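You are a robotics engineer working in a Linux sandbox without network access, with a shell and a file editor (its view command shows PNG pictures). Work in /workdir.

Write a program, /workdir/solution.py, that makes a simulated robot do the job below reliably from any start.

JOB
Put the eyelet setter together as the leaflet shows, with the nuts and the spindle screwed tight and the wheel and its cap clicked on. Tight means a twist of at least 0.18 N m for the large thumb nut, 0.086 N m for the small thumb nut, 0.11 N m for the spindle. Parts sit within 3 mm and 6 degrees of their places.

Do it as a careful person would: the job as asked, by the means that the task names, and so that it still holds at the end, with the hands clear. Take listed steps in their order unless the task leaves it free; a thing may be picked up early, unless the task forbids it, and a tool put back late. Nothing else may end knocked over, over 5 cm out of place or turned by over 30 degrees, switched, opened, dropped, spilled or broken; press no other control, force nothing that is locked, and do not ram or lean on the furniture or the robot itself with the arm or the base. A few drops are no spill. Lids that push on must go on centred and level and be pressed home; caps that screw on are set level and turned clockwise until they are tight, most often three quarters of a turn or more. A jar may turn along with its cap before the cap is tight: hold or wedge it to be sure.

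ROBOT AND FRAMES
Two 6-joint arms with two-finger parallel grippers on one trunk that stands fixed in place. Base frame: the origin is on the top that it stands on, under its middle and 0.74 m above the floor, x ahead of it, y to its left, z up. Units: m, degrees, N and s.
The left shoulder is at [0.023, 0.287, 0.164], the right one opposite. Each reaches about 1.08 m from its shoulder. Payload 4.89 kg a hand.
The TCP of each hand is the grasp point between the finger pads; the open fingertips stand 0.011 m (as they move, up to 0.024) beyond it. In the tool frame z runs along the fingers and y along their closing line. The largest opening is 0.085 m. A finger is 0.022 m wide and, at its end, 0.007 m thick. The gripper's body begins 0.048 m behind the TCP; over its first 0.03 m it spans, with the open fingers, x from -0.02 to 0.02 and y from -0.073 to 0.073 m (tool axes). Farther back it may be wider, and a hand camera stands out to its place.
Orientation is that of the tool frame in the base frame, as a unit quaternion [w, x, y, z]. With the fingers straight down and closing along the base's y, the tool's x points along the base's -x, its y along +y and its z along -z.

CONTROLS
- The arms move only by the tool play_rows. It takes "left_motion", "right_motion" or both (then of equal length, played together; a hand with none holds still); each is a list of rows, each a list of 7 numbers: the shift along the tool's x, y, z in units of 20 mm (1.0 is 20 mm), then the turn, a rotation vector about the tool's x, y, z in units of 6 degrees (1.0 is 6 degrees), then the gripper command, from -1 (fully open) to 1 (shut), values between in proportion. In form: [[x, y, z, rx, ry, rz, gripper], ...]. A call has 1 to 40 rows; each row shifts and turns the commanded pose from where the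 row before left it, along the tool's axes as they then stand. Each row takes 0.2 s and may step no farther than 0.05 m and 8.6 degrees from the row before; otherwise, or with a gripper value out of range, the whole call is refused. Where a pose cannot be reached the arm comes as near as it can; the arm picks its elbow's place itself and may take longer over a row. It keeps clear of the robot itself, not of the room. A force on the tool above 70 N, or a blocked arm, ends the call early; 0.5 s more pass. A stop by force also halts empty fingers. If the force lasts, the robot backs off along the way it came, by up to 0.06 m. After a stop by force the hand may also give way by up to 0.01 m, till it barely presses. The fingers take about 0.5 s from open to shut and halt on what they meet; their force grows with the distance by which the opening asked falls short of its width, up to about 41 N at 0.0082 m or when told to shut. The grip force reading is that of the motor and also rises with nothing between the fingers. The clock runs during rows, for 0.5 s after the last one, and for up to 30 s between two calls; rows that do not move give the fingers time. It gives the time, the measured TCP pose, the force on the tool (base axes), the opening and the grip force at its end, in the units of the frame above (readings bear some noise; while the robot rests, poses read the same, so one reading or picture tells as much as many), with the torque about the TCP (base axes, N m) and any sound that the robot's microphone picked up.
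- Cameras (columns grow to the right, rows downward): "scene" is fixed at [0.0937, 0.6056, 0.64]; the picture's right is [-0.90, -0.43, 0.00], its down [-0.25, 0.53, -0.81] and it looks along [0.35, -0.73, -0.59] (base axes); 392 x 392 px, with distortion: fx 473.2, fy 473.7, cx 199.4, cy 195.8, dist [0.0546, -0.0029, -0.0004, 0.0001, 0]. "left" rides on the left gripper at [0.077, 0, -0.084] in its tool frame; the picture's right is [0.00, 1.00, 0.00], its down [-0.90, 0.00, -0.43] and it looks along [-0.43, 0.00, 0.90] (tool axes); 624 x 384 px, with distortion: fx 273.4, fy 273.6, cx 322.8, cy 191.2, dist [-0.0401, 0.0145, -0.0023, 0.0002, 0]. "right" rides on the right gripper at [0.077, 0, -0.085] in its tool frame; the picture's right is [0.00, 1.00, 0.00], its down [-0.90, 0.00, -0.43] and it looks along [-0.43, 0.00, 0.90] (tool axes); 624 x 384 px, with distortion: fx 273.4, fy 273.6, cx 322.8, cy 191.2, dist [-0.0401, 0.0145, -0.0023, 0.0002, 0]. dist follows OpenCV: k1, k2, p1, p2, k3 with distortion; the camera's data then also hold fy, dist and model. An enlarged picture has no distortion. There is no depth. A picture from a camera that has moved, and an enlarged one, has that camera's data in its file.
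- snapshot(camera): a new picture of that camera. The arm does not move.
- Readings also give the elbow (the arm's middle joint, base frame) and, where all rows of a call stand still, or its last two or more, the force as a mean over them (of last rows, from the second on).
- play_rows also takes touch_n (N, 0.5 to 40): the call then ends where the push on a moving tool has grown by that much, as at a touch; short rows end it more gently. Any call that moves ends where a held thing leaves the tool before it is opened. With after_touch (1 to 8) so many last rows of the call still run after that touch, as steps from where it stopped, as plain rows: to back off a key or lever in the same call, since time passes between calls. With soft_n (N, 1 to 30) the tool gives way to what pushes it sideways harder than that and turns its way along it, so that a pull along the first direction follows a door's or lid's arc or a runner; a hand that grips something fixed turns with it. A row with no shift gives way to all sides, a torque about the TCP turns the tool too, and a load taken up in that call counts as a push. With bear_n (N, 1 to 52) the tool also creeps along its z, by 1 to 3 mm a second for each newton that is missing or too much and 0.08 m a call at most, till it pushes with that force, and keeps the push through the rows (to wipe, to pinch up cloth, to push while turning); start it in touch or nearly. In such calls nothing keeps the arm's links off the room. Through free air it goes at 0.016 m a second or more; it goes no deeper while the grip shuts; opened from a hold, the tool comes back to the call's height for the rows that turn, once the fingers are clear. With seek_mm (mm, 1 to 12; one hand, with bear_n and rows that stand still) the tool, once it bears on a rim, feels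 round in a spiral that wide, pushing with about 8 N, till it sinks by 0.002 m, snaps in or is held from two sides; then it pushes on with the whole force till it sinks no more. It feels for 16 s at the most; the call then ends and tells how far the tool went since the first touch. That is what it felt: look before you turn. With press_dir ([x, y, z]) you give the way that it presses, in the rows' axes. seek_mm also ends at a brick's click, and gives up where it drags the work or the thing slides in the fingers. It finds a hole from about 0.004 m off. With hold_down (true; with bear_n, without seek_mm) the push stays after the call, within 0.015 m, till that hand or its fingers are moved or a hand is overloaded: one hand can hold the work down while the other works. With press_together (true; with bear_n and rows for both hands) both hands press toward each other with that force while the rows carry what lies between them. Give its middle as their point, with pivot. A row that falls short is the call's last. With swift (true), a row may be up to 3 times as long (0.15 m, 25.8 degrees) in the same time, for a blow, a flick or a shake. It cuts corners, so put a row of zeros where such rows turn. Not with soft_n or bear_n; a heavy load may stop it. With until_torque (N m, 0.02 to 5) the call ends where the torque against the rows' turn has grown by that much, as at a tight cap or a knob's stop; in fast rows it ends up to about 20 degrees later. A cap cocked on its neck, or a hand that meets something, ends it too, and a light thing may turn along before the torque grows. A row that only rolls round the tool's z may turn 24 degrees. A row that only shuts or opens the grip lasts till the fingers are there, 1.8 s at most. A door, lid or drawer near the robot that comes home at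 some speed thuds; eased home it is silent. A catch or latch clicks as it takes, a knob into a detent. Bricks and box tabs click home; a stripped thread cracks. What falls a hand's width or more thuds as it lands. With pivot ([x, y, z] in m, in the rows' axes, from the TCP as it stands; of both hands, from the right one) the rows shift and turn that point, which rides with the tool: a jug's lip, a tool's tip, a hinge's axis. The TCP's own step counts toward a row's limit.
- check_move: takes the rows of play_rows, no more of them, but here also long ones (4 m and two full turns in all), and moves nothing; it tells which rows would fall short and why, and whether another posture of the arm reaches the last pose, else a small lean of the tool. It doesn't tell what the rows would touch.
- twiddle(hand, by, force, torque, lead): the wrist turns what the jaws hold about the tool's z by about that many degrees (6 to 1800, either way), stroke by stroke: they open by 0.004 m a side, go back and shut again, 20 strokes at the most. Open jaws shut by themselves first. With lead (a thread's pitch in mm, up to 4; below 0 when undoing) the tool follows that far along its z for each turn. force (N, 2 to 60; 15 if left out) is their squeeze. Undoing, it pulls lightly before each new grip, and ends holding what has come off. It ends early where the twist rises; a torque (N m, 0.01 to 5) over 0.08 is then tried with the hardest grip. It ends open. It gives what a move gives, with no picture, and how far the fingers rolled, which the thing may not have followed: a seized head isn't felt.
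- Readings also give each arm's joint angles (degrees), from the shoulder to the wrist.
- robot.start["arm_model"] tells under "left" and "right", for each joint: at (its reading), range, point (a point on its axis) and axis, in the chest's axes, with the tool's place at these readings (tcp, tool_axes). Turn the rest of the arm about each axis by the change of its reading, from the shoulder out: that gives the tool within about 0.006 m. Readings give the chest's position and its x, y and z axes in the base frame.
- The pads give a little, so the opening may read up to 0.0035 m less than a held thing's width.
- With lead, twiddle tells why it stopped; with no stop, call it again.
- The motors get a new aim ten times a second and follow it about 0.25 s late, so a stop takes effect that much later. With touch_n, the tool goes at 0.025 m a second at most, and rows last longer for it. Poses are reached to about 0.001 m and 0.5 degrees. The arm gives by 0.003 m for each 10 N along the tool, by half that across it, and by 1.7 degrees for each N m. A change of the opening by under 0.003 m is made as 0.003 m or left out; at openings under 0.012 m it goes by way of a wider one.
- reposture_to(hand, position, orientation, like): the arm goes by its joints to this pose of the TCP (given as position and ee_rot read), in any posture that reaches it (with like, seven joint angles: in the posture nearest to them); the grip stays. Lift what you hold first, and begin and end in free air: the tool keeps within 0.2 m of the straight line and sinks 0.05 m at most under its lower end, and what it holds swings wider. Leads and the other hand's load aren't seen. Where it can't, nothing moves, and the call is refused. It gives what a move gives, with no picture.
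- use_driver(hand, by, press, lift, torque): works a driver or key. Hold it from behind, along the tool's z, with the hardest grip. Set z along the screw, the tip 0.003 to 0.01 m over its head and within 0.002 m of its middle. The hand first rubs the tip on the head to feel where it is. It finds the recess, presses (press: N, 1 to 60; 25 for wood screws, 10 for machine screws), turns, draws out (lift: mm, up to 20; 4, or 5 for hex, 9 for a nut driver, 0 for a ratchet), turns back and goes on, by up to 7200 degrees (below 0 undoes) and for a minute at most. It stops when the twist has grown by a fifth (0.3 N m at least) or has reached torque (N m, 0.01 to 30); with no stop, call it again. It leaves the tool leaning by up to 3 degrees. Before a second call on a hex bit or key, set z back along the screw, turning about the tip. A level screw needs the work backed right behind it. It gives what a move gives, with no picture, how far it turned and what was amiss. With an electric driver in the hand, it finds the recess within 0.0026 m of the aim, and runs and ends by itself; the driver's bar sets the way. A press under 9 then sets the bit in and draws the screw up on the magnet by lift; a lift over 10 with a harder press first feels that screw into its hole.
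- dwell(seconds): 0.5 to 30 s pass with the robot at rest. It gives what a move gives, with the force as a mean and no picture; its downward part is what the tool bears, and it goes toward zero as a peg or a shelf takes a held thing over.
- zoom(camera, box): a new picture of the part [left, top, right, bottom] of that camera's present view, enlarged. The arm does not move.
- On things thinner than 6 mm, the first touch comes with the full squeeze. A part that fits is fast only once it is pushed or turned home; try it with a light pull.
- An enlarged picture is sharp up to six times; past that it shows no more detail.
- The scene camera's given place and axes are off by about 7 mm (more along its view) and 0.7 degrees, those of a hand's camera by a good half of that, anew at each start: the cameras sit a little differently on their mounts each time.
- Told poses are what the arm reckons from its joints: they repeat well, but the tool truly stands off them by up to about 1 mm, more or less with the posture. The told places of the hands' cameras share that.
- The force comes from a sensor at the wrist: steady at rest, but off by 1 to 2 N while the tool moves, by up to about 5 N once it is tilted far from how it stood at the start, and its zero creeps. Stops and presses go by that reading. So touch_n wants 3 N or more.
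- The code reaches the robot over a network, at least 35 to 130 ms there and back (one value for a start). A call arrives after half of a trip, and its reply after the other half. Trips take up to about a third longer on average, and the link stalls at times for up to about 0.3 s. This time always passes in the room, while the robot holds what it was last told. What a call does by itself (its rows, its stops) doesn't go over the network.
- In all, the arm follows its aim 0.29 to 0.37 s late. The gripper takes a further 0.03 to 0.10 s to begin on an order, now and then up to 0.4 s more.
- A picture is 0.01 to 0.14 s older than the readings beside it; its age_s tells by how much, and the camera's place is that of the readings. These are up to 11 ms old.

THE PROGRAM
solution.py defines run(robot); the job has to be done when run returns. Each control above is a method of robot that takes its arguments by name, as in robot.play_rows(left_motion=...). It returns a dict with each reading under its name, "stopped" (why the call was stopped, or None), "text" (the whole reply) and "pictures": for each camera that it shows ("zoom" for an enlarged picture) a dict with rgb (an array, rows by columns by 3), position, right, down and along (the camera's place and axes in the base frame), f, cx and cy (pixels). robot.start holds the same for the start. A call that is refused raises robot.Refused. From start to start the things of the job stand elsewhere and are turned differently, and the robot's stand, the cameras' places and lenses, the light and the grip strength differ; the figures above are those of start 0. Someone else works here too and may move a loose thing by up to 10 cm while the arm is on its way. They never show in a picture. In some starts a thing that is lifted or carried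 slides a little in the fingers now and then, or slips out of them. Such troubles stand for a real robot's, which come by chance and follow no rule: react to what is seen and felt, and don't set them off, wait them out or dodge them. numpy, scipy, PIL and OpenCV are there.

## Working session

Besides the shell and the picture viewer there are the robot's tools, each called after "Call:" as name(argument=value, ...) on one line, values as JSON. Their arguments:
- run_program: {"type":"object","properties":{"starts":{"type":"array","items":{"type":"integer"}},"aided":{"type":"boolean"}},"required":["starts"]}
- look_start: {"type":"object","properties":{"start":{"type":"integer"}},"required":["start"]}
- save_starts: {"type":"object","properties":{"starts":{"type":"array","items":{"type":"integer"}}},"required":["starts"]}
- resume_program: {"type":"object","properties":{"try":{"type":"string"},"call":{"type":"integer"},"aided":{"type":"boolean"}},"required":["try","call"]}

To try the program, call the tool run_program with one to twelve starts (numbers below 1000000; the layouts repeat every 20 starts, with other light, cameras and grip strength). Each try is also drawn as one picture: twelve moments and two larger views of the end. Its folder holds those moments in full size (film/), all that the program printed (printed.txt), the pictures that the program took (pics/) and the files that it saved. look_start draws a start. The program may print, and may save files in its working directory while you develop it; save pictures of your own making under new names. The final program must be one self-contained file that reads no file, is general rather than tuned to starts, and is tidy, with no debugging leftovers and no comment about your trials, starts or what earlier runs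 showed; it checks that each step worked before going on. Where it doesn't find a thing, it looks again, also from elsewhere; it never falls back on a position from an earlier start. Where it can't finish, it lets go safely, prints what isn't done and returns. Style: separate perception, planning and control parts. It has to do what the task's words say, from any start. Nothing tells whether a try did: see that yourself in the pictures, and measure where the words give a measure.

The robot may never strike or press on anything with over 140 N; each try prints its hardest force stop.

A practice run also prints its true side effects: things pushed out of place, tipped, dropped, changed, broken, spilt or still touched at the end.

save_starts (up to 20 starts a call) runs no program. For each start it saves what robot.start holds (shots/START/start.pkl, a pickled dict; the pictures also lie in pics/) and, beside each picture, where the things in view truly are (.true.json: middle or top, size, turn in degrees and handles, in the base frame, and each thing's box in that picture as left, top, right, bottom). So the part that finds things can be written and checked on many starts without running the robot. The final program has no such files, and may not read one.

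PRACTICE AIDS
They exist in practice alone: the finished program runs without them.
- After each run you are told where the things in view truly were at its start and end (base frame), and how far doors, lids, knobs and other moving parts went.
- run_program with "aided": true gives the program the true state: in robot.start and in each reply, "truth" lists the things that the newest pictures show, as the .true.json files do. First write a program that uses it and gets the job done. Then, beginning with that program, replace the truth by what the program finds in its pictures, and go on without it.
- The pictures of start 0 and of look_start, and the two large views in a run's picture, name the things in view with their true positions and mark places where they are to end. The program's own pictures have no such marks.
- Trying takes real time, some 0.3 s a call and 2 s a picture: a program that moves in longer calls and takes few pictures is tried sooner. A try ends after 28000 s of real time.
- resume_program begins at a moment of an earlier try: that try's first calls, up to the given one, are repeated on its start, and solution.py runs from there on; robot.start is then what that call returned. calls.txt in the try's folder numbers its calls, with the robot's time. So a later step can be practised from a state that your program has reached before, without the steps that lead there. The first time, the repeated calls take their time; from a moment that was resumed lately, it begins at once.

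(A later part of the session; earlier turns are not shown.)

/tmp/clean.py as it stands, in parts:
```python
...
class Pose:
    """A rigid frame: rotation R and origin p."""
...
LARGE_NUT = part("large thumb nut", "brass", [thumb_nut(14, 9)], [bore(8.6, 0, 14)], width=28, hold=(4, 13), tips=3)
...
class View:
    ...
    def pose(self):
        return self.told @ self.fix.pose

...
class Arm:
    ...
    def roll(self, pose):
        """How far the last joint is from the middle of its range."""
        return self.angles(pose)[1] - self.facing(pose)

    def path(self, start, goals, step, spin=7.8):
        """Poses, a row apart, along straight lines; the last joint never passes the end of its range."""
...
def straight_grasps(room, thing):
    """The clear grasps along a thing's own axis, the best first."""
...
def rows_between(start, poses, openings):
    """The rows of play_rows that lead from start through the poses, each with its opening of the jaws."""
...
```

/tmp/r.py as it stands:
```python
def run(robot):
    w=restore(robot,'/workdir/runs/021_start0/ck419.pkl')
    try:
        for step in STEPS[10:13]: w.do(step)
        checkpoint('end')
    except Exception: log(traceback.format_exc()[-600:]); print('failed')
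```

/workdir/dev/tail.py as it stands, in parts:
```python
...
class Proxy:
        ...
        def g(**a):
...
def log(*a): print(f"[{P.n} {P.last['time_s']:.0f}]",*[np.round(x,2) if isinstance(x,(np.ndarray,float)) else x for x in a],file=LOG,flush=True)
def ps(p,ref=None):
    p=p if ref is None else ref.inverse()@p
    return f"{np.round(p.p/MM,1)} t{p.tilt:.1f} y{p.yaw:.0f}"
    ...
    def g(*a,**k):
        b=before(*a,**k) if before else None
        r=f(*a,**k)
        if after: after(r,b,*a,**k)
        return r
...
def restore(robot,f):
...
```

```bash
cd /workdir; cat src/a_head.py src/c_things.py src/f_plan.py
```

```text
"""Puts the eyelet setter together with two arms and their hand cameras.

Parts of this file: geometry, the models of the things, perception, planning, control, the job.
Lengths are in metres unless they are marked as millimetres; angles are in degrees.
"""
from collections import Counter
from dataclasses import dataclass, field
from functools import cached_property, lru_cache

import cv2
import numpy as np
from numpy.lib.stride_tricks import sliding_window_view
from scipy import ndimage
from scipy.linalg import block_diag
from scipy.optimize import Bounds, LinearConstraint, milp
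from scipy.spatial.transform import Rotation

# ======================================================================================
# Geometry
# ======================================================================================

MM = 0.001
X, Y, Z = np.eye(3)


def unit(v):
    v = np.asarray(v, float)
    return v / np.maximum(np.linalg.norm(v, axis=-1, keepdims=True), 1e-12)


def norm(v):
    return float(np.linalg.norm(v))


def turn(axis, degrees):
    return Rotation.from_rotvec(unit(axis) * np.radians(degrees)).as_matrix()


def turn_between(a, b):
    """The smallest rotation that takes direction a to direction b."""
    a, b = unit(a), unit(b)
    axis = np.cross(a, b)
    if norm(axis) < 1e-9:
        axis = np.cross(a, X if abs(a[0]) < 0.9 else Y)
    return turn(axis, angle_between(a, b))


def angle_between(a, b):
    return float(np.degrees(np.arccos(np.clip(unit(a) @ unit(b), -1, 1))))


def heading(v):
    return float(np.degrees(np.arctan2(v[1], v[0])))


def wrap(degrees, period=360):
    return (degrees + period / 2) % period - period / 2


class Pose:
    """A rigid frame: rotation R and origin p."""

    def __init__(self, p=(0, 0, 0), R=None):
        self.p = np.array(p, float)
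        self.R = np.eye(3) if R is None else np.array(R, float)

    def __matmul__(self, other):
        R = self.R @ other.R
        return Pose(self.at(other.p), R @ (1.5 * np.eye(3) - 0.5 * R.T @ R))     # keeps rounding errors from growing

    def inverse(self):
        return Pose(-self.R.T @ self.p, self.R.T)

    def at(self, points):
        return np.asarray(points, float) @ self.R.T + self.p

    def local(self, points):
        return (np.asarray(points, float) - self.p) @ self.R

    def shifted(self, shift):
        return Pose(self.p + shift, self.R)

    def turned(self, rotation, about=None):
        about = self.p if about is None else about
        return Pose(about + rotation @ (self.p - about), rotation @ self.R)

    def nudged(self, twist):
        """Shifted by twist[:3] and turned about its origin by twist[3:] (radians)."""
        return Pose(self.p + twist[:3], Rotation.from_rotvec(twist[3:]).as_matrix() @ self.R)

    @property
    def axis(self):
        return self.R[:, 2]

    @property
    def tilt(self):
        return angle_between(self.axis, Z)

    @property
    def yaw(self):
        return heading(self.R[:, 0])



# ======================================================================================
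# The things of the job
# ======================================================================================

@dataclass(frozen=True, eq=False)
class Kind:
    """A sort of thing. Its frame stands in the middle of its foot, with z up as it is when fitted."""
    name: str
    shape: Shape
    colour: str = None
    width: float = 0.0              # between the jaws
    hold: tuple = (0.0, 0.0)        # from where to where along z the jaws can hold it
    tips: float = 0.0               # z of the fingertips in a straight grasp
    round: bool = True
    reversible: bool = False        # fits as well upside down
    shank: float = 0.0              # so much of it goes into a holder
    soft: bool = False


def part(name, colour, solids, bores, width, hold, tips, shank=0, **traits):
    return Kind(name, Shape(solids, bores), colour, width * MM, (hold[0] * MM, hold[1] * MM), tips * MM,
                shank=shank * MM, **traits)


def thumb_nut(radius, collar):
    return Turned((collar, 0), (collar, 4), (radius, 4), (radius, 13), (radius - 1, 14))


def bar_holes(outer, inner):
    return [bore(outer, 0, 14, (48, 0)), bore(outer, 0, 14, (-48, 0)), bore(inner, 0, 14)]


FENCE = part("cloth fence", "red", [slab(71.7, 17.7, 14)], [bore(7, 0, 14, (20, 0)), bore(6.2, 0, 14, (-24, 0))],
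             width=18, hold=(0, 14), tips=3, round=False, reversible=True)
DIE = part("lower die", "brass",
           [Turned((4.8, 0), (6, 1.2), (6, 16), (11, 16), (11, 27.4), (10.4, 28), (3.5, 28), (3.5, 30.2), (2, 32))], [],
           width=22, hold=(16, 28), tips=18.5, shank=16)
SMALL_NUT = part("small thumb nut", "black", [thumb_nut(11, 7)], [bore(6.7, 0, 14)], width=22, hold=(4, 13), tips=3)
SPRING = part("return spring", "steel", [Turned((10.3, 0), (10.3, 39))], [bore(14.6, 0, 39)],
              width=20.6, hold=(0, 40), tips=30, reversible=True)
RAM = part("ram plate", "steel", [slab(127.5, 31.5, 14)], bar_holes(13.6, 13.1),
           width=32, hold=(0, 14), tips=3, round=False, reversible=True)
BUFFER = part("buffer", "orange", [Turned((10, 0), (11, 1), (11, 11), (10, 12))], [bore(13, 0, 12)],
              width=22, hold=(1, 11), tips=2.5, reversible=True, soft=True)
PUNCH = part("top punch", "black", [Turned((5, 0), (6, 1), (6, 26), (10, 26), (10, 36.4), (9.4, 37))], [],
             width=20, hold=(26, 37), tips=28, shank=26)
YOKE = part("yoke", "green", [slab(127.6, 33.5, 14)], bar_holes(9.2, 13.3),
            width=34, hold=(0, 14), tips=3, round=False, reversible=True)
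LARGE_NUT = part("large thumb nut", "brass", [thumb_nut(14, 9)], [bore(8.6, 0, 14)], width=28, hold=(4, 13), tips=3)
SPINDLE = part("spindle", "steel",
               [Turned((4.6, 0), (5.6, 1.2), (5.6, 22), (13, 22), (13, 42), (5, 42), (5, 55), (4, 56))], [],
               width=26, hold=(22, 42), tips=31, shank=22)
WHEEL = part("hand wheel", "black",
             [Turned((29, 0), (29, 12), (27, 14), (9.5, 14), (9.5, 16), (3.5, 16), (3.5, 20.2), (2.7, 21))], [],
             width=58, hold=(0, 12), tips=3)
CAP = part("hub cap", "red", [Turned((9.5, 0), (9.5, 8.5), (7, 12))], [], width=19, hold=(0, 8.5), tips=1.5, soft=True)

COLUMN = (5.9, 22), (5.9, 96.2), (5, 97.1), (3.9, 97.1), (3.9, 123), (3, 123.9)
BASE = Kind("base", Shape([slab(109.35, 149.15, 22), Turned(*COLUMN, centre=(-12, 48)), Turned(*COLUMN, centre=(-12, -48)),
                           Turned((2.5, 22), (2.5, 37.9), (1.7, 38.7), centre=(36, 24)),
                           Turned((2.85, 22), (2.85, 47), (2, 47.8), centre=(36, -20))],
                          [bore(13, 0, 22, (-12, 0))]), "green", round=False)
HOLDER = Kind("holder", Shape([Turned((16, 0), (16, 28))], [bore(13.3, 0, 28)]), "wood")
MAT_TOP = 9 * MM
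MAT = Kind("mat", Shape([slab(520, 700, MAT_TOP / MM)]), round=False)
LEAFLET = Kind("leaflet", Shape([Block((0, -210, -4), (328, 210, 0))]), round=False)
MAST = Kind("mast", Shape([Turned((46, 0), (46, 30), (26, 30), (26, 900), centre=(-10, 0)), Block((-80, -28, 0), (76, 28, 125))]))
ARM_FOOT = Kind("arm's foot", Shape([Turned((80, 0), (80, 230))]))


@dataclass(frozen=True)
class Step:
    """One part of the leaflet. Places are in millimetres in the base's frame."""
    kind: Kind
    host: Kind                      # what it goes on or into
    place: tuple                    # of its foot when it is fitted
    entry: float                    # height of its foot where it first meets the host
    catch: float = 0.0              # height of its foot where its thread or its snap begins
    pitch: float = 0.0
    twist: float = 0.0              # N m that count as tight
    short: float = 0.0              # it has to be let go so far above its place

    @property
    def seat(self):
        return Pose(np.array(self.place) * MM, turn(Z, 0 if self.kind.round else -90))


STEPS = (
    Step(FENCE, BASE, (36, 0, 22), entry=48),
    Step(DIE, BASE, (-12, 0, 6), entry=22),
    Step(SMALL_NUT, BASE, (36, -20, 36), entry=48, catch=42, pitch=1.0, twist=0.086),
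    Step(SPRING, BASE, (-12, 48, 22), entry=124, short=4),
    Step(SPRING, BASE, (-12, -48, 22), entry=124, short=4),
    Step(RAM, BASE, (-12, 0, 62), entry=124),
    Step(BUFFER, BASE, (-12, 48, 76), entry=124),
    Step(BUFFER, BASE, (-12, -48, 76), entry=124),
    Step(PUNCH, RAM, (-12, 0, 50), entry=76),
    Step(YOKE, BASE, (-12, 0, 97), entry=124),
    Step(LARGE_NUT, BASE, (-12, 48, 111), entry=124, catch=118, pitch=1.25, twist=0.18),
    Step(LARGE_NUT, BASE, (-12, -48, 111), entry=124, catch=118, pitch=1.25, twist=0.18),
    Step(SPINDLE, YOKE, (-12, 0, 89), entry=111, catch=105, pitch=1.75, twist=0.11),
    Step(WHEEL, SPINDLE, (-12, 0, 131), entry=145, catch=136),
    Step(CAP, WHEEL, (-12, 0, 147), entry=152, catch=150),
)

WIDEST_GAP = 0.085


def tip_reach(gap):
    """How far the fingertips stand beyond the TCP."""
    return float(np.interp(gap / MM, [0, 20, 30, 40, 50, 60, 70, 85], [24.1, 24, 23.5, 22.5, 21, 18.9, 16.3, 10.7])) * MM


def finger_boxes(gap):
    """The fingers and their links in the tool frame."""
    half, tip = gap / 2 / MM, tip_reach(gap) / MM
    boxes = []
    for side in (1, -1):
        boxes += [Block((-11, side * half, tip), (11, side * (half + 7.5), tip - 38)),
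                  Block((-11, side * half, tip - 6), (11, side * (half + 15), tip - 38)),
                  Block((-14, side * half, tip - 32), (14, side * (half + 29), tip - 57)),
                  Block((-19, side * half, -32), (19, side * max(half + 29, 55), -48))]
    return boxes + [Block((-20, -75, -48), (20, 75, -103))]


@lru_cache(maxsize=64)
def gripper_shape(gap):
    return Shape(finger_boxes(gap) + [Block((-56, -15, -84), (-28, 15, -123)), Block((62, -15, -80), (101, 15, -122)),
                                      Block((-38, -38, -103), (62, 38, -190))])


@dataclass(eq=False)
class Thing:
    kind: Kind
    pose: Pose
    score: float = 0.0

    @property
    def middle(self):
        return self.pose.at(self.kind.shape.middle)

    @property
    def foot(self):
        return float(self.pose.at(self.kind.shape.vertices)[:, 2].min())

    @property
    def skin(self):
        return self.pose.at(self.kind.shape.skin)

    def overlaps(self, other):
        """Whether the two could not both be where they are."""
        if norm(self.middle - other.middle) > self.kind.shape.radius + other.kind.shape.radius:
            return False
        return any(a.kind.shape.contains(a.pose.local(b.skin), -0.5 * MM).mean() > 0.08
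                   or norm(a.middle - b.middle) < 6 * MM for a, b in ((self, other), (other, self)))

    def hides(self, points, eye, margin):
        return self.kind.shape.hides(self.pose.local(points), self.pose.local(eye), margin)


# ======================================================================================
# Planning
# ======================================================================================

DOWN = np.diag([-1.0, 1.0, -1.0])
MOST_ROLL = 170


def pointing(yaw, pitch=0.0):
    """The tool pointing down, with its camera behind it as seen along the heading yaw, and pitched back."""
    return turn(Z, yaw) @ turn(Y, pitch) @ DOWN


class Arm:
    """The build of one arm, as far as the choice of poses and paths needs it."""

    def __init__(self, start, side):
        model = start["arm_model"][side]
        chest = Pose(start["chest position"], np.array(start["chest axes"]).T)
        axes = Rotation.from_matrix(chest.R @ np.array(model["tool_axes"]).T).as_matrix()
        self.tool_at_start = Pose(start[side + "_position"], axes)
        self.foot = chest.at(model["point"][0])
        self.outward = float(np.sign(self.foot[1]))

    def facing(self, pose):
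        """The heading of the plane in which the arm bends."""
        reach = (pose.p - pose.axis * 0.242 - self.foot)[:2]
        return heading(reach) + self.outward * np.degrees(np.arcsin(min(1.0, 0.134 / norm(reach))))

    def wrist(self, pose):
        """The middles of the three wrist housings."""
        sideways = turn(Z, self.facing(pose)) @ Y
        last = pose.p - pose.axis * 0.242
        middle = last - 0.1 * unit(np.cross(pose.axis, sideways))
        return np.array([last, middle, middle + 0.127 * self.outward * sideways])

    def angles(self, pose):
        """The tool's lean from straight down, and its yaw as the last joint counts it."""
        lean = turn_between(-Z, pose.axis)
        yaw, facing = heading(-(lean.T @ pose.R)[:, 0]), self.facing(pose)
        return Rotation.from_matrix(lean).as_rotvec(), facing + wrap(yaw - facing)

    def roll(self, pose):
        """How far the last joint is from the middle of its range."""
        return self.angles(pose)[1] - self.facing(pose)

    def path(self, start, goals, step, spin=7.8):
        """Poses, a row apart, along straight lines; the last joint never passes the end of its range."""
        poses = []
        for goal in goals:
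            (lean0, yaw0), (lean1, yaw1) = self.angles(start), self.angles(goal)
            leaning = np.degrees(norm(lean1 - lean0))
            count = int(np.ceil(max(norm(goal.p - start.p) / step, leaning / (0.8 * spin), 1e-9)))
            room = count * np.sqrt(max(spin ** 2 - (leaning / count) ** 2, 0)) / (1.0 if leaning < 2 else 1.25)
            swept = np.clip(yaw1 - yaw0, -room, room)
            for t in np.arange(1, count + 1) / count:
                lean = Rotation.from_rotvec(lean0 + t * (lean1 - lean0)).as_matrix()
                poses.append(Pose(start.p + t * (goal.p - start.p), lean @ pointing(yaw0 + t * swept)))
            rest, last = yaw1 - yaw0 - swept, poses[-1]
            rolls = int(np.ceil(abs(rest) / (2.8 * spin) - 1e-9))
            poses += [last.turned(turn(-last.axis, rest * (i + 1) / rolls)) for i in range(rolls)]
            start = goal
        return poses


def camera_pose(mount, target, distance, yaw, pitch):
    """The tool pose at which its camera sees the target from that far, clear of the fingers."""
    axes = pointing(yaw, pitch)
    return Pose(np.asarray(target) - axes @ (turn(Y, 11) @ mount.axis * distance + mount.p), axes)


def eye_pose(mount, eye, target):
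    """The tool pose at which its camera, at eye, has the things that lie as far ahead as target in clear view."""
    slope = np.degrees(np.arctan2(target[0] - eye[0], eye[2] - target[2]))
    axes = pointing(0, angle_between(turn(Y, 11) @ mount.axis, Z) - slope)
    return Pose(np.asarray(eye) - axes @ mount.p, axes)


class Room:
    """What a hand has to keep clear of."""

    def __init__(self, bench, arm, but=()):
        self.bench, self.arm, self.but = bench, arm, but
        self.points = np.vstack([thing.skin for thing in bench.things if thing not in but])
        self.tall = np.vstack([thing.skin for thing in (*bench.setter, bench.leaflet, bench.mast)])

    def headroom(self, points):
        """How far points are above the mat or the table. Beside and behind the mat, unknown things may stand."""
        beyond = np.abs(self.bench.mat.pose.local(points)[:, :2]) - MAT.shape.high[:2]
        ground = np.where((beyond < 2 * MM).all(axis=1), MAT_TOP, 0.0)
        ground[beyond[:, 1] > 0.055] = 0.08
        ground[(beyond[:, 0] > 0) & (points[:, 0] > self.bench.mat.pose.p[0])] = 1.0
        return points[:, 2] - ground

    def clearance(self, tool, gap, load=None):
        """The least distance from the hand, and from what it holds, to anything else; below 0 if it can't be there."""
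        shape = gripper_shape(round(gap, 3))
        heights = self.headroom(tool.at(shape.vertices)) - np.where(shape.vertices[:, 2] > -0.03, 0.5 * MM, 0.012)
        wrist = self.arm.wrist(tool)
        if heights.min() < 0 or self.headroom(wrist).min() < 0.07 or abs(self.arm.roll(tool)) > MOST_ROLL:
            return -1.0
        near = self.points[np.linalg.norm(self.points - tool.at([0.01, 0, -0.06]), axis=1) < 0.17]
        distances = [0.04, np.linalg.norm(self.tall[:, None] - wrist, axis=2).min() - 0.06]
        if len(near):
            distances.append(shape.distance(tool.local(near)).min())
            if load:
                distances.append(load.kind.shape.distance((tool @ load.pose).local(near)).min())
        return float(min(distances))

    def route(self, start, goal, gap, load=None):
        """The corners of the lowest clear way: straight up, across, straight down."""
        def at(pose, height, axes=None):
            return Pose([*pose.p[:2], height], pose.R if axes is None else axes)

        lowest = max(start.p[2], goal.p[2]) if norm((goal.p - start.p)[:2]) > 0.005 else min(start.p[2], goal.p[2])
        ways = []
        for height in [lowest, *np.arange(lowest + 0.03, 0.33, 0.03)]:
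            up, over = at(start, height), at(goal, height)
            for turning in ([], [at(goal, height, start.R)], [at(start, height, goal.R)]):
                poses = self.arm.path(up, [*turning, over], 0.025)
                least = min(self.clearance(self.within_roll(pose), gap, load) for pose in poses)
                ways.append((least, [up, *turning, over, goal]))
                if least > 0.018:
                    return ways[-1][1]
        return max(ways, key=lambda way: way[0])[1]

    def within_roll(self, tool):
        roll = self.arm.roll(tool)
        return tool.turned(turn(-tool.axis, np.clip(roll, 1 - MOST_ROLL, MOST_ROLL - 1) - roll))

    def ranked(self, options, enough=0.012, least=2.0 * MM):
        """Of (choice, tool pose, gap, cost) the choices that are clear, the roomiest and cheapest first."""
        scored = []
        for choice, tool, gap, cost in options:
            clearance = self.clearance(tool, gap)
            if clearance > least:
                scored.append((min(clearance, enough) / MM - cost - abs(self.arm.roll(tool)) / 120, choice))
        return [choice for _, choice in sorted(scored, key=lambda pair: -pair[0])]


@dataclass
class Grasp:
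    """Where the tool is in the frame of a thing."""
    tool: Pose
    width: float

    def opening(self, play=0.011):
        return min(self.width + play, WIDEST_GAP)


def straight_grasp(kind, spin=0.0, along=0.0):
    return Grasp(Pose([along, 0, kind.tips + tip_reach(kind.width)], pointing(spin)), kind.width)


def right_way_up(thing):
    """The same thing, with its frame turned over if it fits as well that way and stands nearer upright then."""
    if thing.kind.reversible and thing.pose.tilt > 90:
        return Thing(thing.kind, thing.pose.turned(turn(thing.pose.R[:, 0], 180), thing.middle), thing.score)
    return thing


def straight_grasps(room, thing):
    """The clear grasps along a thing's own axis, the best first."""
    kind = thing.kind
    if kind.round:
        grasps = [straight_grasp(kind, spin) for spin in range(0, 360, 15)]
    else:
        grasps = [straight_grasp(kind, spin, along * MM) for spin in (0, 180) for along in (0, 8, -8, 15, -15)]
    return room.ranked((grasp, thing.pose @ grasp.tool, grasp.opening(), abs(grasp.tool.p[0]) / (4 * MM)) for grasp in grasps)


def slanted_grasp(thing, goal, goal_floor, floor, lean, flipped):
    """A grasp that is tilted by lean toward the thing's top, with the pads clear of the floor there and at the goal.

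    The jaws close along the level line about which the thing is to be turned. None if the pads would miss it.
    """
    kind, pose = thing.kind, thing.pose
    toward = heading(pose.axis) if pose.tilt < 175 else pose.yaw
    axes = pose.R.T @ pointing(toward + 180 * flipped, -lean if flipped else lean)
    width = kind.width if kind.round or abs(axes[1, 1]) > 0.7 else kind.shape.high[0] * 2
    tip = Z * np.mean(kind.hold) + axes[:, 2] * 9 * MM
    for frame, level in ((pose, floor), (goal, goal_floor)):
        lack = level + 1.5 * MM - frame.at(tip + np.outer([1, -1], axes[:, 0]) * 11 * MM)[:, 2].min()
        tip = tip + max(lack, 0) * frame.R[2]
    flank = Pose(tip, axes).local(np.outer(np.arange(*kind.hold, 0.5 * MM), Z))
    covered = ((np.abs(flank[:, 0]) < 11 * MM) & (flank[:, 2] < 0)).sum() * 0.5 * MM
    if width > WIDEST_GAP - 0.008 or covered < 4 * MM:
        return None
    return Grasp(Pose(tip - axes[:, 2] * tip_reach(width), axes), width)


def resting(kind, rotation, spot, floor):
    """The pose of a thing that is turned so and rests on the floor with its middle over the spot."""
    shape = kind.shape
    middle = np.r_[spot[:2], floor - ((shape.vertices - shape.middle) @ rotation[2]).min()]
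    return Pose(middle - rotation @ shape.middle, rotation)


def free_spots(room, thing):
    """Roomy places on the mat, the nearest to the thing first."""
    spots = [room.bench.mat.pose.at([x, y, MAT_TOP]) for x in np.arange(-0.21, 0.02, 0.03) for y in np.arange(-0.28, 0.29, 0.04)]
    roominess = [min(np.linalg.norm((room.points - spot)[:, :2], axis=1).min() - thing.kind.shape.radius, 0.07) for spot in spots]
    order = np.argsort([norm(spot - thing.middle) - 8 * space for spot, space in zip(spots, roominess)])
    return [spots[i] for i in order[:4] if roominess[i] > 0.015]


def rightings(room, thing):
    """Ways to set a thing upright, or on its side if it is upside down: (grasp, goal poses, holder or None)."""
    bench, kind, pose = room.bench, thing.kind, thing.pose
    swing = pose.tilt if pose.tilt < 110 else pose.tilt - 90
    hinge = turn(Z, heading(pose.axis) if pose.tilt < 175 else pose.yaw) @ Y
    rotation = turn(hinge, -swing) @ pose.R
    if kind.shank and pose.tilt < 110:
        empty = [holder for holder in bench.holders
                 if all(norm((other.middle - holder.middle)[:2]) > 0.015 for other in bench.loose if other is not thing)]
        places = [(Pose(bench.in_holder(kind, holder).p, rotation), holder.pose.p[2] + HOLDER.shape.high[2], holder)
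                  for holder in sorted(empty, key=lambda holder: norm(holder.middle - thing.middle))]
    else:
        places = [(resting(kind, rotation, spot, MAT_TOP), MAT_TOP, None) for spot in free_spots(room, thing)]
    for flipped in (False, True):
        for share in (0.35, 0.45, 0.25):
            for goal, level, holder in places:
                grasp = slanted_grasp(thing, goal, level, bench.floor(thing.middle), share * swing, flipped)
                if grasp and room.clearance(pose @ grasp.tool, grasp.opening()) > 3 * MM:
                    yield grasp, spun(room, goal, grasp, holder), holder


def spun(room, goal, grasp, holder=None):
    """The goal, turned about the vertical in the ways that leave the hand room, the best first."""
    room = Room(room.bench, room.arm, [holder, *room.but]) if holder else room
    goals = [goal.turned(turn(Z, yaw)) for yaw in range(0, 360, 20)]
    return room.ranked(((goal, goal @ grasp.tool, grasp.opening(), 0) for goal in goals), enough=0.02, least=5 * MM)


def shiftings(room, thing):
    """Ways to move a thing, as it lies, to where it can be grasped better: (grasp, goal poses, None)."""
    pose, floor = thing.pose, room.bench.floor(thing.middle)
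    if pose.tilt < 15:
        return
    for spot in free_spots(room, thing):
        goal = resting(thing.kind, pose.R, spot, MAT_TOP)
        for lean in (0, 15, -15):
            for flipped in (False, True):
                grasp = slanted_grasp(thing, goal, MAT_TOP, floor, lean, flipped)
                if grasp and room.clearance(pose @ grasp.tool, grasp.opening()) > 2 * MM:
                    goals = [goal for goal in spun(room, goal, grasp)
                             if next(rightings(room, Thing(thing.kind, goal)), None)]
                    yield grasp, sorted(goals, key=lambda goal: -goal.axis @ (room.arm.foot - goal.p)), None


def stroke_range(room, tool, gap):
    """The widest clear sweep of the tool about its own axis: the pose at its start, and how far it goes clockwise."""
    middle = tool.turned(turn(Z, -room.arm.roll(tool)))
    rolls = np.arange(-MOST_ROLL + 4, MOST_ROLL - 3, 6)
    clear = [room.clearance(middle.turned(turn(Z, roll)), gap) > 1.5 * MM for roll in rolls]
    runs = [rolls[run] for run, in ndimage.find_objects(ndimage.label(clear)[0])]
    widest = max(runs, key=len, default=[0])
    return middle.turned(turn(Z, widest[-1])), float(widest[-1] - widest[0])
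```

```bash
cd /workdir; cat src/g_control.py src/e_know.py; cat dev/tail.py dev/res.sh dev/mk.sh
```

```text
# ======================================================================================
# Control
# ======================================================================================

ROW_SHIFT, ROW_TURN, MOST_ROWS = 0.02, 6.0, 40
READING_NOISE = np.diag(np.repeat([0.3 * MM, np.radians(0.12)], 3) ** 2)


def rows_between(start, poses, openings):
    """The rows of play_rows that lead from start through the poses, each with its opening of the jaws."""
    rows = []
    for pose, opening in zip(poses, np.broadcast_to(openings, len(poses))):
        step = start.inverse() @ pose
        spin = np.degrees(Rotation.from_matrix(step.R).as_rotvec())
        rows.append(np.r_[step.p / ROW_SHIFT, spin / ROW_TURN, np.clip(1 - 2 * opening / WIDEST_GAP, -1, 1)].round(7).tolist())
        start = pose
    return rows


def rolled(start, degrees, step=23.5):
    """The poses of a clockwise roll about the tool's axis."""
    count = int(np.ceil(abs(degrees) / step))
    return [start.turned(turn(start.axis, degrees * (i + 1) / count)) for i in range(count)]


class Hand:
    """One arm: its readings and the moves that it can make.

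    Rows start from the commanded pose, which can't be read. So it is tracked here as aim, with the covariance doubt.
    """

    def __init__(self, robot, side):
        self.robot, self.side = robot, side
        self.arm = Arm(robot.start, side)
        self.opening = WIDEST_GAP
        self.read(robot.start)
        self.lose_aim()
        picture = robot.start["pictures"][side]
        self.lens = picture["f"], np.array([picture["cx"], picture["cy"]]), np.array(picture["rgb"].shape[1::-1])
        self.told_mount = self.arm.tool_at_start.inverse() @ told_camera(picture)
        self.fix = CameraFix()

    # ---- readings

    def read(self, reply):
        w, x, y, z = reply[self.side + "_ee_rot"]
        self.pose = Pose(reply[self.side + "_position"], Rotation.from_quat([x, y, z, w]).as_matrix())
        self.force = np.array(reply[self.side + "_force"])
        self.torque = np.array(reply[self.side + "_wrist_torque"])
        self.gap = reply[self.side + "_finger_gap"]
        self.squeeze = reply[self.side + "_grip_force"]
        self.stopped = reply["stopped"]
        self.reply = reply

    def learn_aim(self):
        """Takes a reading in free air as one more noisy measure of the commanded pose."""
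        miss = twist_between(self.aim, self.pose)
        if norm(miss[:3]) > 3 * MM or norm(miss[3:]) > np.radians(1.5):
            return self.lose_aim()
        gain = self.doubt @ np.linalg.inv(self.doubt + READING_NOISE)
        self.aim = self.aim.nudged(gain @ miss)
        self.doubt = self.doubt - gain @ self.doubt + 0.02 * READING_NOISE

    def lose_aim(self):
        """After a call that moved the commanded pose by itself."""
        self.aim, self.doubt = self.pose, READING_NOISE

    def rest(self, seconds=0.5):
        self.read(self.robot.dwell(seconds=seconds))

    # ---- moves

    def play(self, poses, openings=None, **options):
        """Runs one call through the poses; True if nothing stopped it."""
        rows = rows_between(self.aim, poses, self.opening if openings is None else openings)
        self.read(self.robot.play_rows(**{self.side + "_motion": rows}, **options))
        lever = np.eye(6)
        lever[:3, 3:] = np.cross(np.eye(3), poses[-1].p - self.aim.p).T
        self.aim, self.doubt = poses[-1], lever @ self.doubt @ lever.T
        if openings is not None:
            self.opening = openings[-1]
        if self.stopped and "touch_n" not in options:
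            self.lose_aim()
        return self.stopped is None

    def travel(self, *goals, step=0.04):
        """Goes through the goals in free air; True if the hand arrived."""
        poses = self.arm.path(self.aim, goals, step)
        for first in range(0, len(poses), MOST_ROWS):
            if not self.play(poses[first:first + MOST_ROWS]):
                return False
        if norm(self.pose.p - self.aim.p) > 2.5 * MM or angle_between(self.pose.R[:, 0], self.aim.R[:, 0]) > 1.5:
            self.rest(1.0)
        self.learn_aim()
        return norm(self.pose.p - goals[-1].p) < 4 * MM and angle_between(self.pose.R[:, 0], goals[-1].R[:, 0]) < 3

    def feel_down(self, goal, heights, newtons):
        """Goes through heights above the goal, a row each, until something is felt; True if it was."""
        for first in range(0, len(heights), MOST_ROWS):
            if not self.play([goal.shifted(Z * height) for height in heights[first:first + MOST_ROWS]], touch_n=newtons):
                self.aim = goal.shifted(Z * (self.pose.p[2] - goal.p[2]))
                self.doubt[2, 2] += READING_NOISE[2, 2]
                return True
        return False

    def nudge(self, shift):
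        """A small move, after which the readings are a steady mean."""
        self.play([self.aim.shifted(shift)] * 4)

    def bear(self, newtons, rows=3, **options):
        """Pushes along the tool with a steady force."""
        self.play([self.aim] * rows, bear_n=newtons, **options)
        self.lose_aim()

    def jaws(self, opening):
        self.play([self.aim], [opening])

    def regrip(self, pose, wide, tight):
        """Lets go, rolls back to the pose, and takes hold again."""
        poses = self.arm.path(self.aim, [Pose(pose.p, self.aim.R)], 0.01)
        poses += rolled(poses[-1], self.arm.roll(self.aim) - self.arm.roll(pose))
        self.play([self.aim, *poses, pose, pose], [wide] * (len(poses) + 2) + [tight])

    def twist(self, degrees, torque, step=23.5):
        """Rolls clockwise until the torque has grown by so much; True if it has."""
        return not self.play(rolled(self.aim, degrees, step), until_torque=torque)

    def can_reach(self, *goals):
        poses = self.arm.path(self.aim, goals, step=0.15, spin=30.0)
        rows = rows_between(self.aim, poses, self.opening)
        try:
            return "fall short" not in self.robot.check_move(**{self.side + "_motion": rows})["text"]
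        except self.robot.Refused:
            return False

    # ---- camera

    @property
    def camera(self):
        return self.pose @ self.told_mount @ self.fix.pose

    def photo(self, point, width):
        """An enlarged picture that shows about this width around a point."""
        f, centre, size = self.lens
        seen = self.camera.local(point)
        half = np.clip(f * width / seen[2], size[0] / 6, size[0]) * size / size[0] / 2
        middle = np.clip(centre + f * seen[:2] / seen[2], half, size - half)
        box = [float(v) for v in (*(middle - half), *(middle + half))]
        picture = self.robot.zoom(camera=self.side, box=box)["pictures"]["zoom"]
        return View(picture, self.fix, told_camera(picture) @ self.told_mount.inverse(), self.gap)



def best_explanation(candidates, wanted, least):
    """The set of candidates with the best scores in which none overlap and no kind is there too often."""
    candidates = [thing for thing in candidates if thing.score > least]
    if not candidates:
        return []
    rows = [[thing.kind is kind for thing in candidates] for kind in wanted]
    limits = list(wanted.values())
    for i, a in enumerate(candidates):
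        for b in candidates[:i]:
            if a.overlaps(b):
                rows.append([thing is a or thing is b for thing in candidates])
                limits.append(1)
    gains = np.array([thing.score - 0.8 * least for thing in candidates])
    chosen = milp(-gains, constraints=LinearConstraint(np.array(rows, float), ub=limits), integrality=1, bounds=Bounds(0, 1)).x
    return [thing for thing, take in zip(candidates, chosen) if take > 0.5]


def find_base(view):
    """Rough places of what could be the base, the likeliest first."""
    mask = cv2.morphologyEx(view.colours["green"].astype(np.uint8), cv2.MORPH_OPEN, np.ones((3, 3)))
    slab_size = BASE.shape.solids[0].high - BASE.shape.solids[0].low
    places = []
    for contour in cv2.findContours(mask, cv2.RETR_EXTERNAL, cv2.CHAIN_APPROX_NONE)[0]:
        points = view.on_level(contour[:, 0], MAT_TOP + slab_size[2])[:, :2]
        middle, sides, yaw = cv2.minAreaRect(points.astype(np.float32))
        misfit = norm(np.sort(sides) - slab_size[:2])
        if misfit < 0.06:
            places.append((misfit, Pose([*middle, MAT_TOP], turn(Z, yaw + 90 * (sides[0] > sides[1])))))
    return [pose for _, pose in sorted(places, key=lambda place: place[0])]


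class Bench:
    """What is known of the work place and of where the parts are."""

    def __init__(self, base, arm_feet):
        self.base = Thing(BASE, base)
        self.mat = Thing(MAT, Pose(base.p + [0.09, 0, -MAT_TOP]))
        self.leaflet = Thing(LEAFLET, Pose(base.p + [0.157, 0, 0], turn(Y, -54)))
        self.mast = Thing(MAST, Pose())
        self.robot = [self.mast] + [Thing(ARM_FOOT, Pose([*foot[:2], 0])) for foot in arm_feet]
        self.holders, self.loose, self.fitted = [], [], []

    @property
    def setter(self):
        return [self.base, *self.fitted]

    @property
    def things(self):
        return [*self.setter, *self.holders, *self.loose, self.leaflet, *self.robot]

    def missing(self):
        return Counter(step.kind for step in STEPS) - Counter(thing.kind for thing in self.loose + self.fitted)

    def floor(self, point):
        return MAT_TOP if MAT.shape.solids[0].contains(self.mat.pose.local([*point[:2], MM])) else 0.0

    def holds(self, points):
        """Whether parts could lie at these places."""
        return (points[..., 0] > 0.02) & (np.abs(points[..., 1] - self.mat.pose.p[1]) < 0.42)

    def in_holder(self, kind, holder):
        return Pose(holder.pose.p + Z * (HOLDER.shape.high[2] - kind.shank))

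    def fit_furniture(self, views):
        self.mat.pose = fit(views, [self.mat], leeway(30, 0.01, 0.01, 3), 15 * MM, self.things)[0]
        self.leaflet.pose = fit(views, [self.leaflet], leeway(30, 0.01, 0.5, 3), 15 * MM)[0]

    def search(self, views, sure=0.42):
        """Looks in the pictures for the parts that aren't accounted for."""
        searches = [Search(view, self, self.things) for view in views]
        candidates = []
        for stage, least in enumerate((sure, sure, 0.3)):
            wanted = self.missing() + Counter({HOLDER: 4 * (not self.holders)})
            for kind, count in wanted.items():
                guesses = [guess for search in searches for guess in search.guesses(kind, attitudes(kind, stage))]
                for guess in distinct(guesses, count + 4):
                    candidates.append(confirm(views, guess, self.things, STAGE_LEEWAY[stage]))
            self.adopt(best_explanation(candidates, wanted, least), searches)
            wanted = self.missing()
            candidates += [confirm(views, Thing(kind, self.in_holder(kind, holder)), self.things, leeway(0.5))
                           for kind in wanted if kind.shank for holder in self.holders if stage == 0]
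            candidates = [thing for thing in candidates if thing.kind in wanted and not any(map(thing.overlaps, self.things))]
            self.adopt(best_explanation(candidates, wanted, least), searches)
            if not self.missing():
                break

    def adopt(self, things, searches):
        for thing in things:
            (self.holders if thing.kind is HOLDER else self.loose).append(thing)
            for search in searches:
                search.strike_out(thing)

    def move_setter(self, pose):
        """Puts the base there, and with it all that is fitted."""
        change = pose @ self.base.pose.inverse()
        for thing in self.setter:
            thing.pose = change @ thing.pose

    def locate_setter(self, view, point, others=()):
        """Finds the base anew in a picture, most exactly around a point; True if the picture bears it out."""
        others = [*self.loose, *self.holders, *others]
        for reach, near in ((5 * MM, None), (1 * MM, (point, 0.07))):
            self.move_setter(fit([view], self.setter, leeway(10, 0.01, 0.01, 5), reach, others, near)[0])
        self.base.score = edge_match(view, self.base, [*self.fitted, *others]) or 0.0
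        return self.base.score > 0.35

    def seat(self, step):
        """Where the step's part belongs."""
        seat = self.base.pose @ step.seat
        if step.host is not BASE:
            host = self.host(step)
            seat.p[:2] = host.pose.at(Z * host.kind.shape.high[2])[:2]
        return seat

    def host(self, step):
        return next(thing for thing in self.setter if thing.kind is step.host)


def turned_over(thing):
    """The poses in which a thing looks much the same."""
    kind, pose = thing.kind, thing.pose
    if kind is FENCE:
        return [pose.turned(turn(pose.axis, 180), thing.middle)]
    return [] if kind.reversible else [pose.turned(turn(pose.R[:, 0], 180), thing.middle)]


def look_closely(view, thing, others):
    """A resting thing's exact pose and score, from a picture taken close by."""
    fits = [confirm([view], Thing(thing.kind, pose), others, leeway(8, 0.05, 0.05, 10))
            for pose in (thing.pose, *turned_over(thing))]
    fits = [confirm([view], found, others, leeway(2, 0.05, 0.05, 3)) for found in fits]
    return max(fits, key=lambda found: found.score)


def look_in_jaws(view, kind, held, slide=0.0, reach=2 * MM):
    """A thing that the jaws hold about so, with its pose in the tool frame.

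    It may be off across the jaws, and with slide also along the tool and turned about the closing line.
    """
    spread = np.r_[6 * MM, 0.5 * MM, (0.05 + 6 * slide) * MM, np.radians([0.1, 0.1 + 15 * slide, 0.1])]
    thing = Thing(kind, fit([view], [Thing(kind, view.tool @ held)], spread, reach, axes=view.tool.R)[0])
    return Thing(kind, view.tool.inverse() @ thing.pose, edge_match(view, thing) or 0.0)


@dataclass(eq=False)
class Load(Thing):
    """A part in the hand, with its pose in the tool frame."""
    width: float = 0.0
    view: View = None               # taken when the pose was known
    seen: Thing = None              # as it looked then

    def follow(self, view):
        """Brings the pose up to date with a new picture, from how the looks have changed."""
        now = look_in_jaws(view, self.kind, self.seen.pose)
        if norm(now.middle - self.seen.middle) > 0.45 * MM or now.score < 0.75 * self.seen.score:
            before = look_in_jaws(self.view, self.kind, self.seen.pose, 1)
            starts = [before.pose.turned(turn(Y, angle), Z * tip_reach(self.width) * 0.8) for angle in (0, -12, 12)]
            now = max((look_in_jaws(view, self.kind, start, 1, reach * MM) for start in starts for reach in (2, 7)),
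                      key=lambda thing: thing.score)
            self.pose = now.pose @ before.pose.inverse() @ self.pose
            self.view, self.seen = view, now
        self.score = now.score


# ---------------------------------------------------------------- development only
import pickle, time, traceback, copy
LOG=open('log.txt','w')
class Proxy:
    def __init__(s,robot,n=0): s.r=robot; s.n=n; s.last=robot.start; s.start=robot.start; s.Refused=robot.Refused
    def __getattr__(s,k):
        f=getattr(s.r,k)
        def g(**a):
            s.n+=1; r=f(**a)
            if k!='check_move':
                if r.get('truth'): s.truth=r['truth']
                s.last={**s.last,**r}
            ex={k2:v for k2,v in r.items() if not k2.startswith(('left_','right_','chest','text','time','stopped','pictures','truth')) and 'times' not in k2 and 'joints allow' not in k2}
            if k not in('check_move','zoom') and (ex or r['stopped'] and 'changed by as much' not in r['stopped'] and 'torque grew' not in r['stopped']): log('   !',k,r['stopped'],ex)
            if k=='check_move' and 'fall short' in r['text']: log('   cannot reach')
            return r
        return g
def log(*a): print(f"[{P.n} {P.last['time_s']:.0f}]",*[np.round(x,2) if isinstance(x,(np.ndarray,float)) else x for x in a],file=LOG,flush=True)
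def ps(p,ref=None):
    p=p if ref is None else ref.inverse()@p
    return f"{np.round(p.p/MM,1)} t{p.tilt:.1f} y{p.yaw:.0f}"
def spy(cls,name,after=None,before=None):
    f=getattr(cls,name) if cls else globals()[name]
    def g(*a,**k):
        b=before(*a,**k) if before else None
        r=f(*a,**k)
        if after: after(r,b,*a,**k)
        return r
    setattr(cls,name,g) if cls else globals().__setitem__(name,g)
def hs(h): return f"{h.side[0]} {np.round(W.bench.base.pose.local(h.pose.p)/MM,1)} aim{np.round((h.aim.p-h.pose.p)/MM,1)} roll{h.arm.roll(h.pose):.0f} F{h.force} T{h.torque} gap{h.gap/MM:.1f}/{h.squeeze}"
def savev(v,b,h,*a):
    name=f'v{P.n:04d}'; pickle.dump(dict(v.picture,rgb=cv2.imencode('.png',v.rgb)[1],tool=(v.tool.p,v.tool.R),gap=v.gap,fix=(v.fix.pose.p,v.fix.pose.R),state=state(W)),open(name+'.pkl','wb'))
KINDS={k.name:k for k in [s.kind for s in STEPS]+[BASE,HOLDER,MAT,LEAFLET]}
def pk(t): return t and (t.kind.name,t.pose.p,t.pose.R,t.score)
def upk(t): return t and Thing(KINDS[t[0]],Pose(t[1],t[2]),t[3])
def state(w):
    b=w.bench
    return dict(n=P.n,hand=w.hand and w.hand.side,load=pk(w.load),lw=w.load and w.load.width,
        bench=b and {k:([pk(t) for t in v] if isinstance(v,list) else pk(v)) for k,v in vars(b).items() if k not in('robot','mast')},
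        hands=[dict(aim=(h.aim.p,h.aim.R),opening=h.opening,doubt=h.doubt,fix=(h.fix.pose.p,h.fix.pose.R)) for h in w.hands])
def checkpoint(tag):
    pickle.dump(dict(state(W),start=P.start),open(f'ck{P.n}.pkl','wb')); log('CHECKPOINT',tag)
def restore(robot,f):
    global P,W
    d=pickle.load(open(f,'rb')); P=Proxy(robot,d['n']); P.start=d['start']; w=W=Worker(P)
    for h,x in zip(w.hands,d['hands']):
        h.read(robot.start); h.aim=Pose(*x['aim']); h.opening=x.get('opening',.085*(1-x.get('grip',-1))/2); h.doubt=x['doubt'] if np.ndim(x['doubt']) else READING_NOISE*4; h.fix.pose=Pose(*x['fix'])
        if h.side==d['hand']: w.hand=h
    w.bench=Bench(upk(d['bench']['base']).pose,[h.arm.foot for h in w.hands])
    for k,v in d['bench'].items(): setattr(w.bench,k,[upk(t) for t in v] if isinstance(v,list) else upk(v))
    t=upk(d['load']); w.load=t and Load(t.kind,t.pose,width=d['lw'])
    return w
spy(Hand,'photo',savev)
spy(Hand,'feel_down',lambda r,b,h,*a:log('  feel',r,hs(h)))
spy(Hand,'nudge',lambda r,b,h,*a:log('  nudge',hs(h)))
spy(Hand,'bear',lambda r,b,h,*a,**k:log('  bear',a,hs(h)))
spy(Hand,'play',lambda r,b,h,*a,**k:'until_torque' in k and log('  stroke',r,hs(h)))
spy(Worker,'calibrate',lambda r,b,w:log('calib',ps(w.bench.base.pose),w.bench.base.score,ps(w.hand.fix.pose)))
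spy(Bench,'search',lambda r,b,s,*a,**k:log('search: missing',[k.name for k in s.missing()],'holders',len(s.holders),'new',[(t.kind.name.split()[-1],round(t.score,2),round(t.pose.tilt)) for t in s.loose if t not in b]),lambda s,*a,**k:list(s.loose))
spy(None,'look_closely',lambda r,b,v,t,o:log(' close',t.kind.name,r.score,ps(r.pose),'moved',(r.middle-t.middle)/MM))
spy(Worker,'look_around',lambda r,b,w,*a:log(' around',r and (ps(r.pose),round(r.score,2))))
spy(Worker,'pick',lambda r,b,w,t,g:log(' picked',hs(w.hand),'lean',angle_between(w.hand.pose.axis,-Z)))
spy(Load,'follow',lambda r,b,l,v:log(' inhand',l.score,'was',b[1],'prior off',b[2]/MM,*(['SLID',(l.middle-b[0].at(l.kind.shape.middle))/MM,np.degrees(twist_between(b[0],l.pose)[4])] if l.pose is not b[0] else [])),lambda l,v:(l.pose,l.seen.score,l.seen.middle-l.middle))
spy(Bench,'locate_setter',lambda r,b,s,*a:log(' setter',s.base.score,'moved',(s.base.pose.p-b.p)[:2]/MM,s.base.pose.yaw-b.yaw),lambda s,*a:s.base.pose)
spy(Worker,'verify',lambda r,b,w,s:log(' verify',r and (np.round(r[0]/MM,1),np.round(r[1]/MM,1),round(r[2],2)) if isinstance(r,tuple) else r))
spy(Worker,'do',None,lambda w,s:checkpoint(f'{STEPS.index(s)} {s.kind.name}'))
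spy(Worker,'screw',None,lambda w,*a:checkpoint('screw'))
spy(Worker,'click',None,lambda w,*a:checkpoint('click'))
_si=Setback.__init__
def _init(s,m): _si(s,m); log('SETBACK',m)
Setback.__init__=_init
def begin(robot):
    global P,W
    P=Proxy(robot); W=Worker(P); return W
# res.sh RUN CALL FIRST [LAST]: builds a program that resumes at a checkpoint
cat > /tmp/r.py <<EE
def run(robot):
    w=restore(robot,'/workdir/runs/$1/ck$2.pkl')
    try:
        for step in STEPS[$3:$4]: w.do(step)
        checkpoint('end')
    except Exception: log(traceback.format_exc()[-600:]); print('failed')
EE
sh /workdir/dev/mk.sh /tmp/r.py
cd /workdir; cat src/a_head.py src/b_shapes.py src/c_things.py src/d_see.py src/e_find.py src/e_know.py src/f_plan.py src/g_control.py src/h_job.py > /tmp/clean.py
if [ -n "$1" ]; then cat /tmp/clean.py dev/tail.py $1 > solution.py; else cp /tmp/clean.py solution.py; fi; python3 -m py_compile solution.py
```

```bash
cd /workdir; cut -c1-200 runs/023_start0/log.txt | grep -v "cannot reach" | head -150 | tail -110
```

```text
[419 654] CHECKPOINT 10 large thumb nut
[422 658]  close large thumb nut 0.7 [ 264.5 -275.2    9. ] t0.1 y0 moved [-0.59 -0.64  0.  ]
[426 665]   feel False r [-115.6 -132.8   26.3] aim[-0.3 -0.2  0.2] roll-3 F[ 0.1 -0.1  0.5] T[0.02 0.01 0.  ] gap38.8/0.0
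[427 666] SETBACK the large thumb nut wasn't where the jaws closed
[432 671]  close large thumb nut 0.0 [ 259.8 -275.4    9. ] t0.1 y0 moved [-4.72 -0.28  0.  ]
[438 678] search: missing [] holders 3 new [('nut', 0.64, 0)]
[438 678]  around ('[ 261.7 -328.     9.2] t0.8 y-2', 0.64)
[451 684] SETBACK the large thumb nut lies out of reach
[457 695]  close large thumb nut 0.76 [ 1.542e+02 -1.148e+02 -1.000e-01] t0.1 y-0 moved [-0.05 -1.29  0.01]
[461 701]   feel False r [-223.6   28.7   17.6] aim[-0.6 -0.1 -0.1] roll-3 F[0.3 0.1 0.2] T[0.   0.07 0.  ] gap38.8/0.1
[464 703]  picked r [-223.9   28.6   37. ] aim[-0.2  0.   0.4] roll-3 F[ 0.  -0.2 -1. ] T[ 0.02  0.01 -0.03] gap28.0/40.7 lean 0.26
[466 708]  setter 0.65 moved [ 0.21 -0.25] 0.11
[468 710]  inhand 0.76 was 0.77 prior off [-0.51  0.26 -0.01]
[471 715]   feel True r [-13.   48.2 144.9] aim[ 0.5 -0.4  0. ] roll164 F[-0.4  0.2  0.4] T[ 0.03  0.02 -0.01] gap28.0/41.2
[471 715] CHECKPOINT screw
[473 722]   stroke True r [-12.7  48.1 143.8] aim[ 0.2 -0.3  1.1] roll-166 F[-0.7  0.5 -3.2] T[0.06 0.03 0.01] gap27.6/22.1
[475 731]   stroke True r [-12.4  48.5 142.7] aim[ 0.4 -0.5  1. ] roll-166 F[-0.1  0.7 -0.1] T[ 0.01 -0.01  0.01] gap27.6/19.5
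[477 742]   stroke True r [-12.5  48.6 141.4] aim[ 0.5 -0.6  1.1] roll-166 F[0.1 0.6 0. ] T[-0.07  0.03  0.02] gap27.6/19.7
[479 751]   stroke True r [-12.4  48.4 141. ] aim[ 0.4 -0.4  0.4] roll-166 F[-0.3  3.5 -0.3] T[ 0.08 -0.06  0.01] gap27.6/19.6
[481 763]   stroke True r [-12.5  48.3 139.3] aim[ 0.5 -0.3  0.9] roll-166 F[ 0.3  0.5 -0.6] T[-0.01 -0.06 -0.01] gap27.6/19.0
[483 775]   stroke True r [-12.3  48.6 139.5] aim[ 0.3 -0.6 -0.4] roll-166 F[-0.3 -0.2  0.2] T[ 0.04 -0.03  0.  ] gap27.6/19.5
[485 783]   stroke False r [-12.2  48.4 138.1] aim[0. 0. 0.] roll-33 F[-0.4  0.4  0.7] T[-0.02 -0.07 -0.25] gap27.6/21.5
[491 790]  setter 0.7 moved [-0.23  0.28] 0.01
[491 790]  verify (array([ 0.1, -0.1,  0.3]), array([0.1, 0. , 0. ]), 0.78)
[491 790] CHECKPOINT 11 large thumb nut
[504 795] SETBACK the large thumb nut lies out of reach
[520 803] SETBACK the large thumb nut lies out of reach
[536 811] SETBACK the large thumb nut lies out of reach
[552 819] SETBACK the large thumb nut lies out of reach
[568 827] SETBACK the large thumb nut lies out of reach
[584 835] SETBACK the large thumb nut lies out of reach
[586 838] 830, in run
    for step in STEPS[10:13]: w.do(step)
                              ~~~~^^^^^^
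  File "solution.py", line 1778, in g
    r=f(*a,**k)
  File "solution.py", line 1632, in do
    return self.fit_part(step)
           ~~~~~~~~~~~~~^^^^^^
  File "solution.py", line 1647, in fit_part
    self.fetch(step.kind)
    ~~~~~~~~~~^^^^^^^^^^^
  File "solution.py", line 1500, in fetch
    axes = self.choose_hand(thing, attempt)
  File "solution.py", line 1529, in choose_hand
    raise Setback(f"the {thing.kind.name} lies out of reach")
<run_path>.Setback: the large thumb nut lies out of reach
```

```bash
cd /workdir; cat > dev/r2.py <<'EE'
def run(robot):
    w=restore(robot,'/workdir/runs/023_start0/ck491.pkl')
    hand=w.hand
    thing=[t for t in w.bench.loose if t.kind is LARGE_NUT][0]
    log(ps(thing.pose), ps(hand.aim), hand.arm.foot)
    room=w.room(thing)
    tools=[thing.pose@g.tool for g in straight_grasps(room,thing)[:4]]
    for tool in tools[:2]:
        poses=hand.arm.path(hand.aim,[Pose([*tool.p[:2],0.2],tool.R),tool],step=.15,spin=30.)
        r=robot.check_move(right_motion=rows_between(hand.aim,poses,hand.opening))
        log(ps(tool),len(poses),hand.arm.roll(tool),r['text'])
        log([np.round(p.p,3).tolist() for p in poses])
EE
sh dev/mk.sh dev/r2.py
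```

```text
(no output)
```

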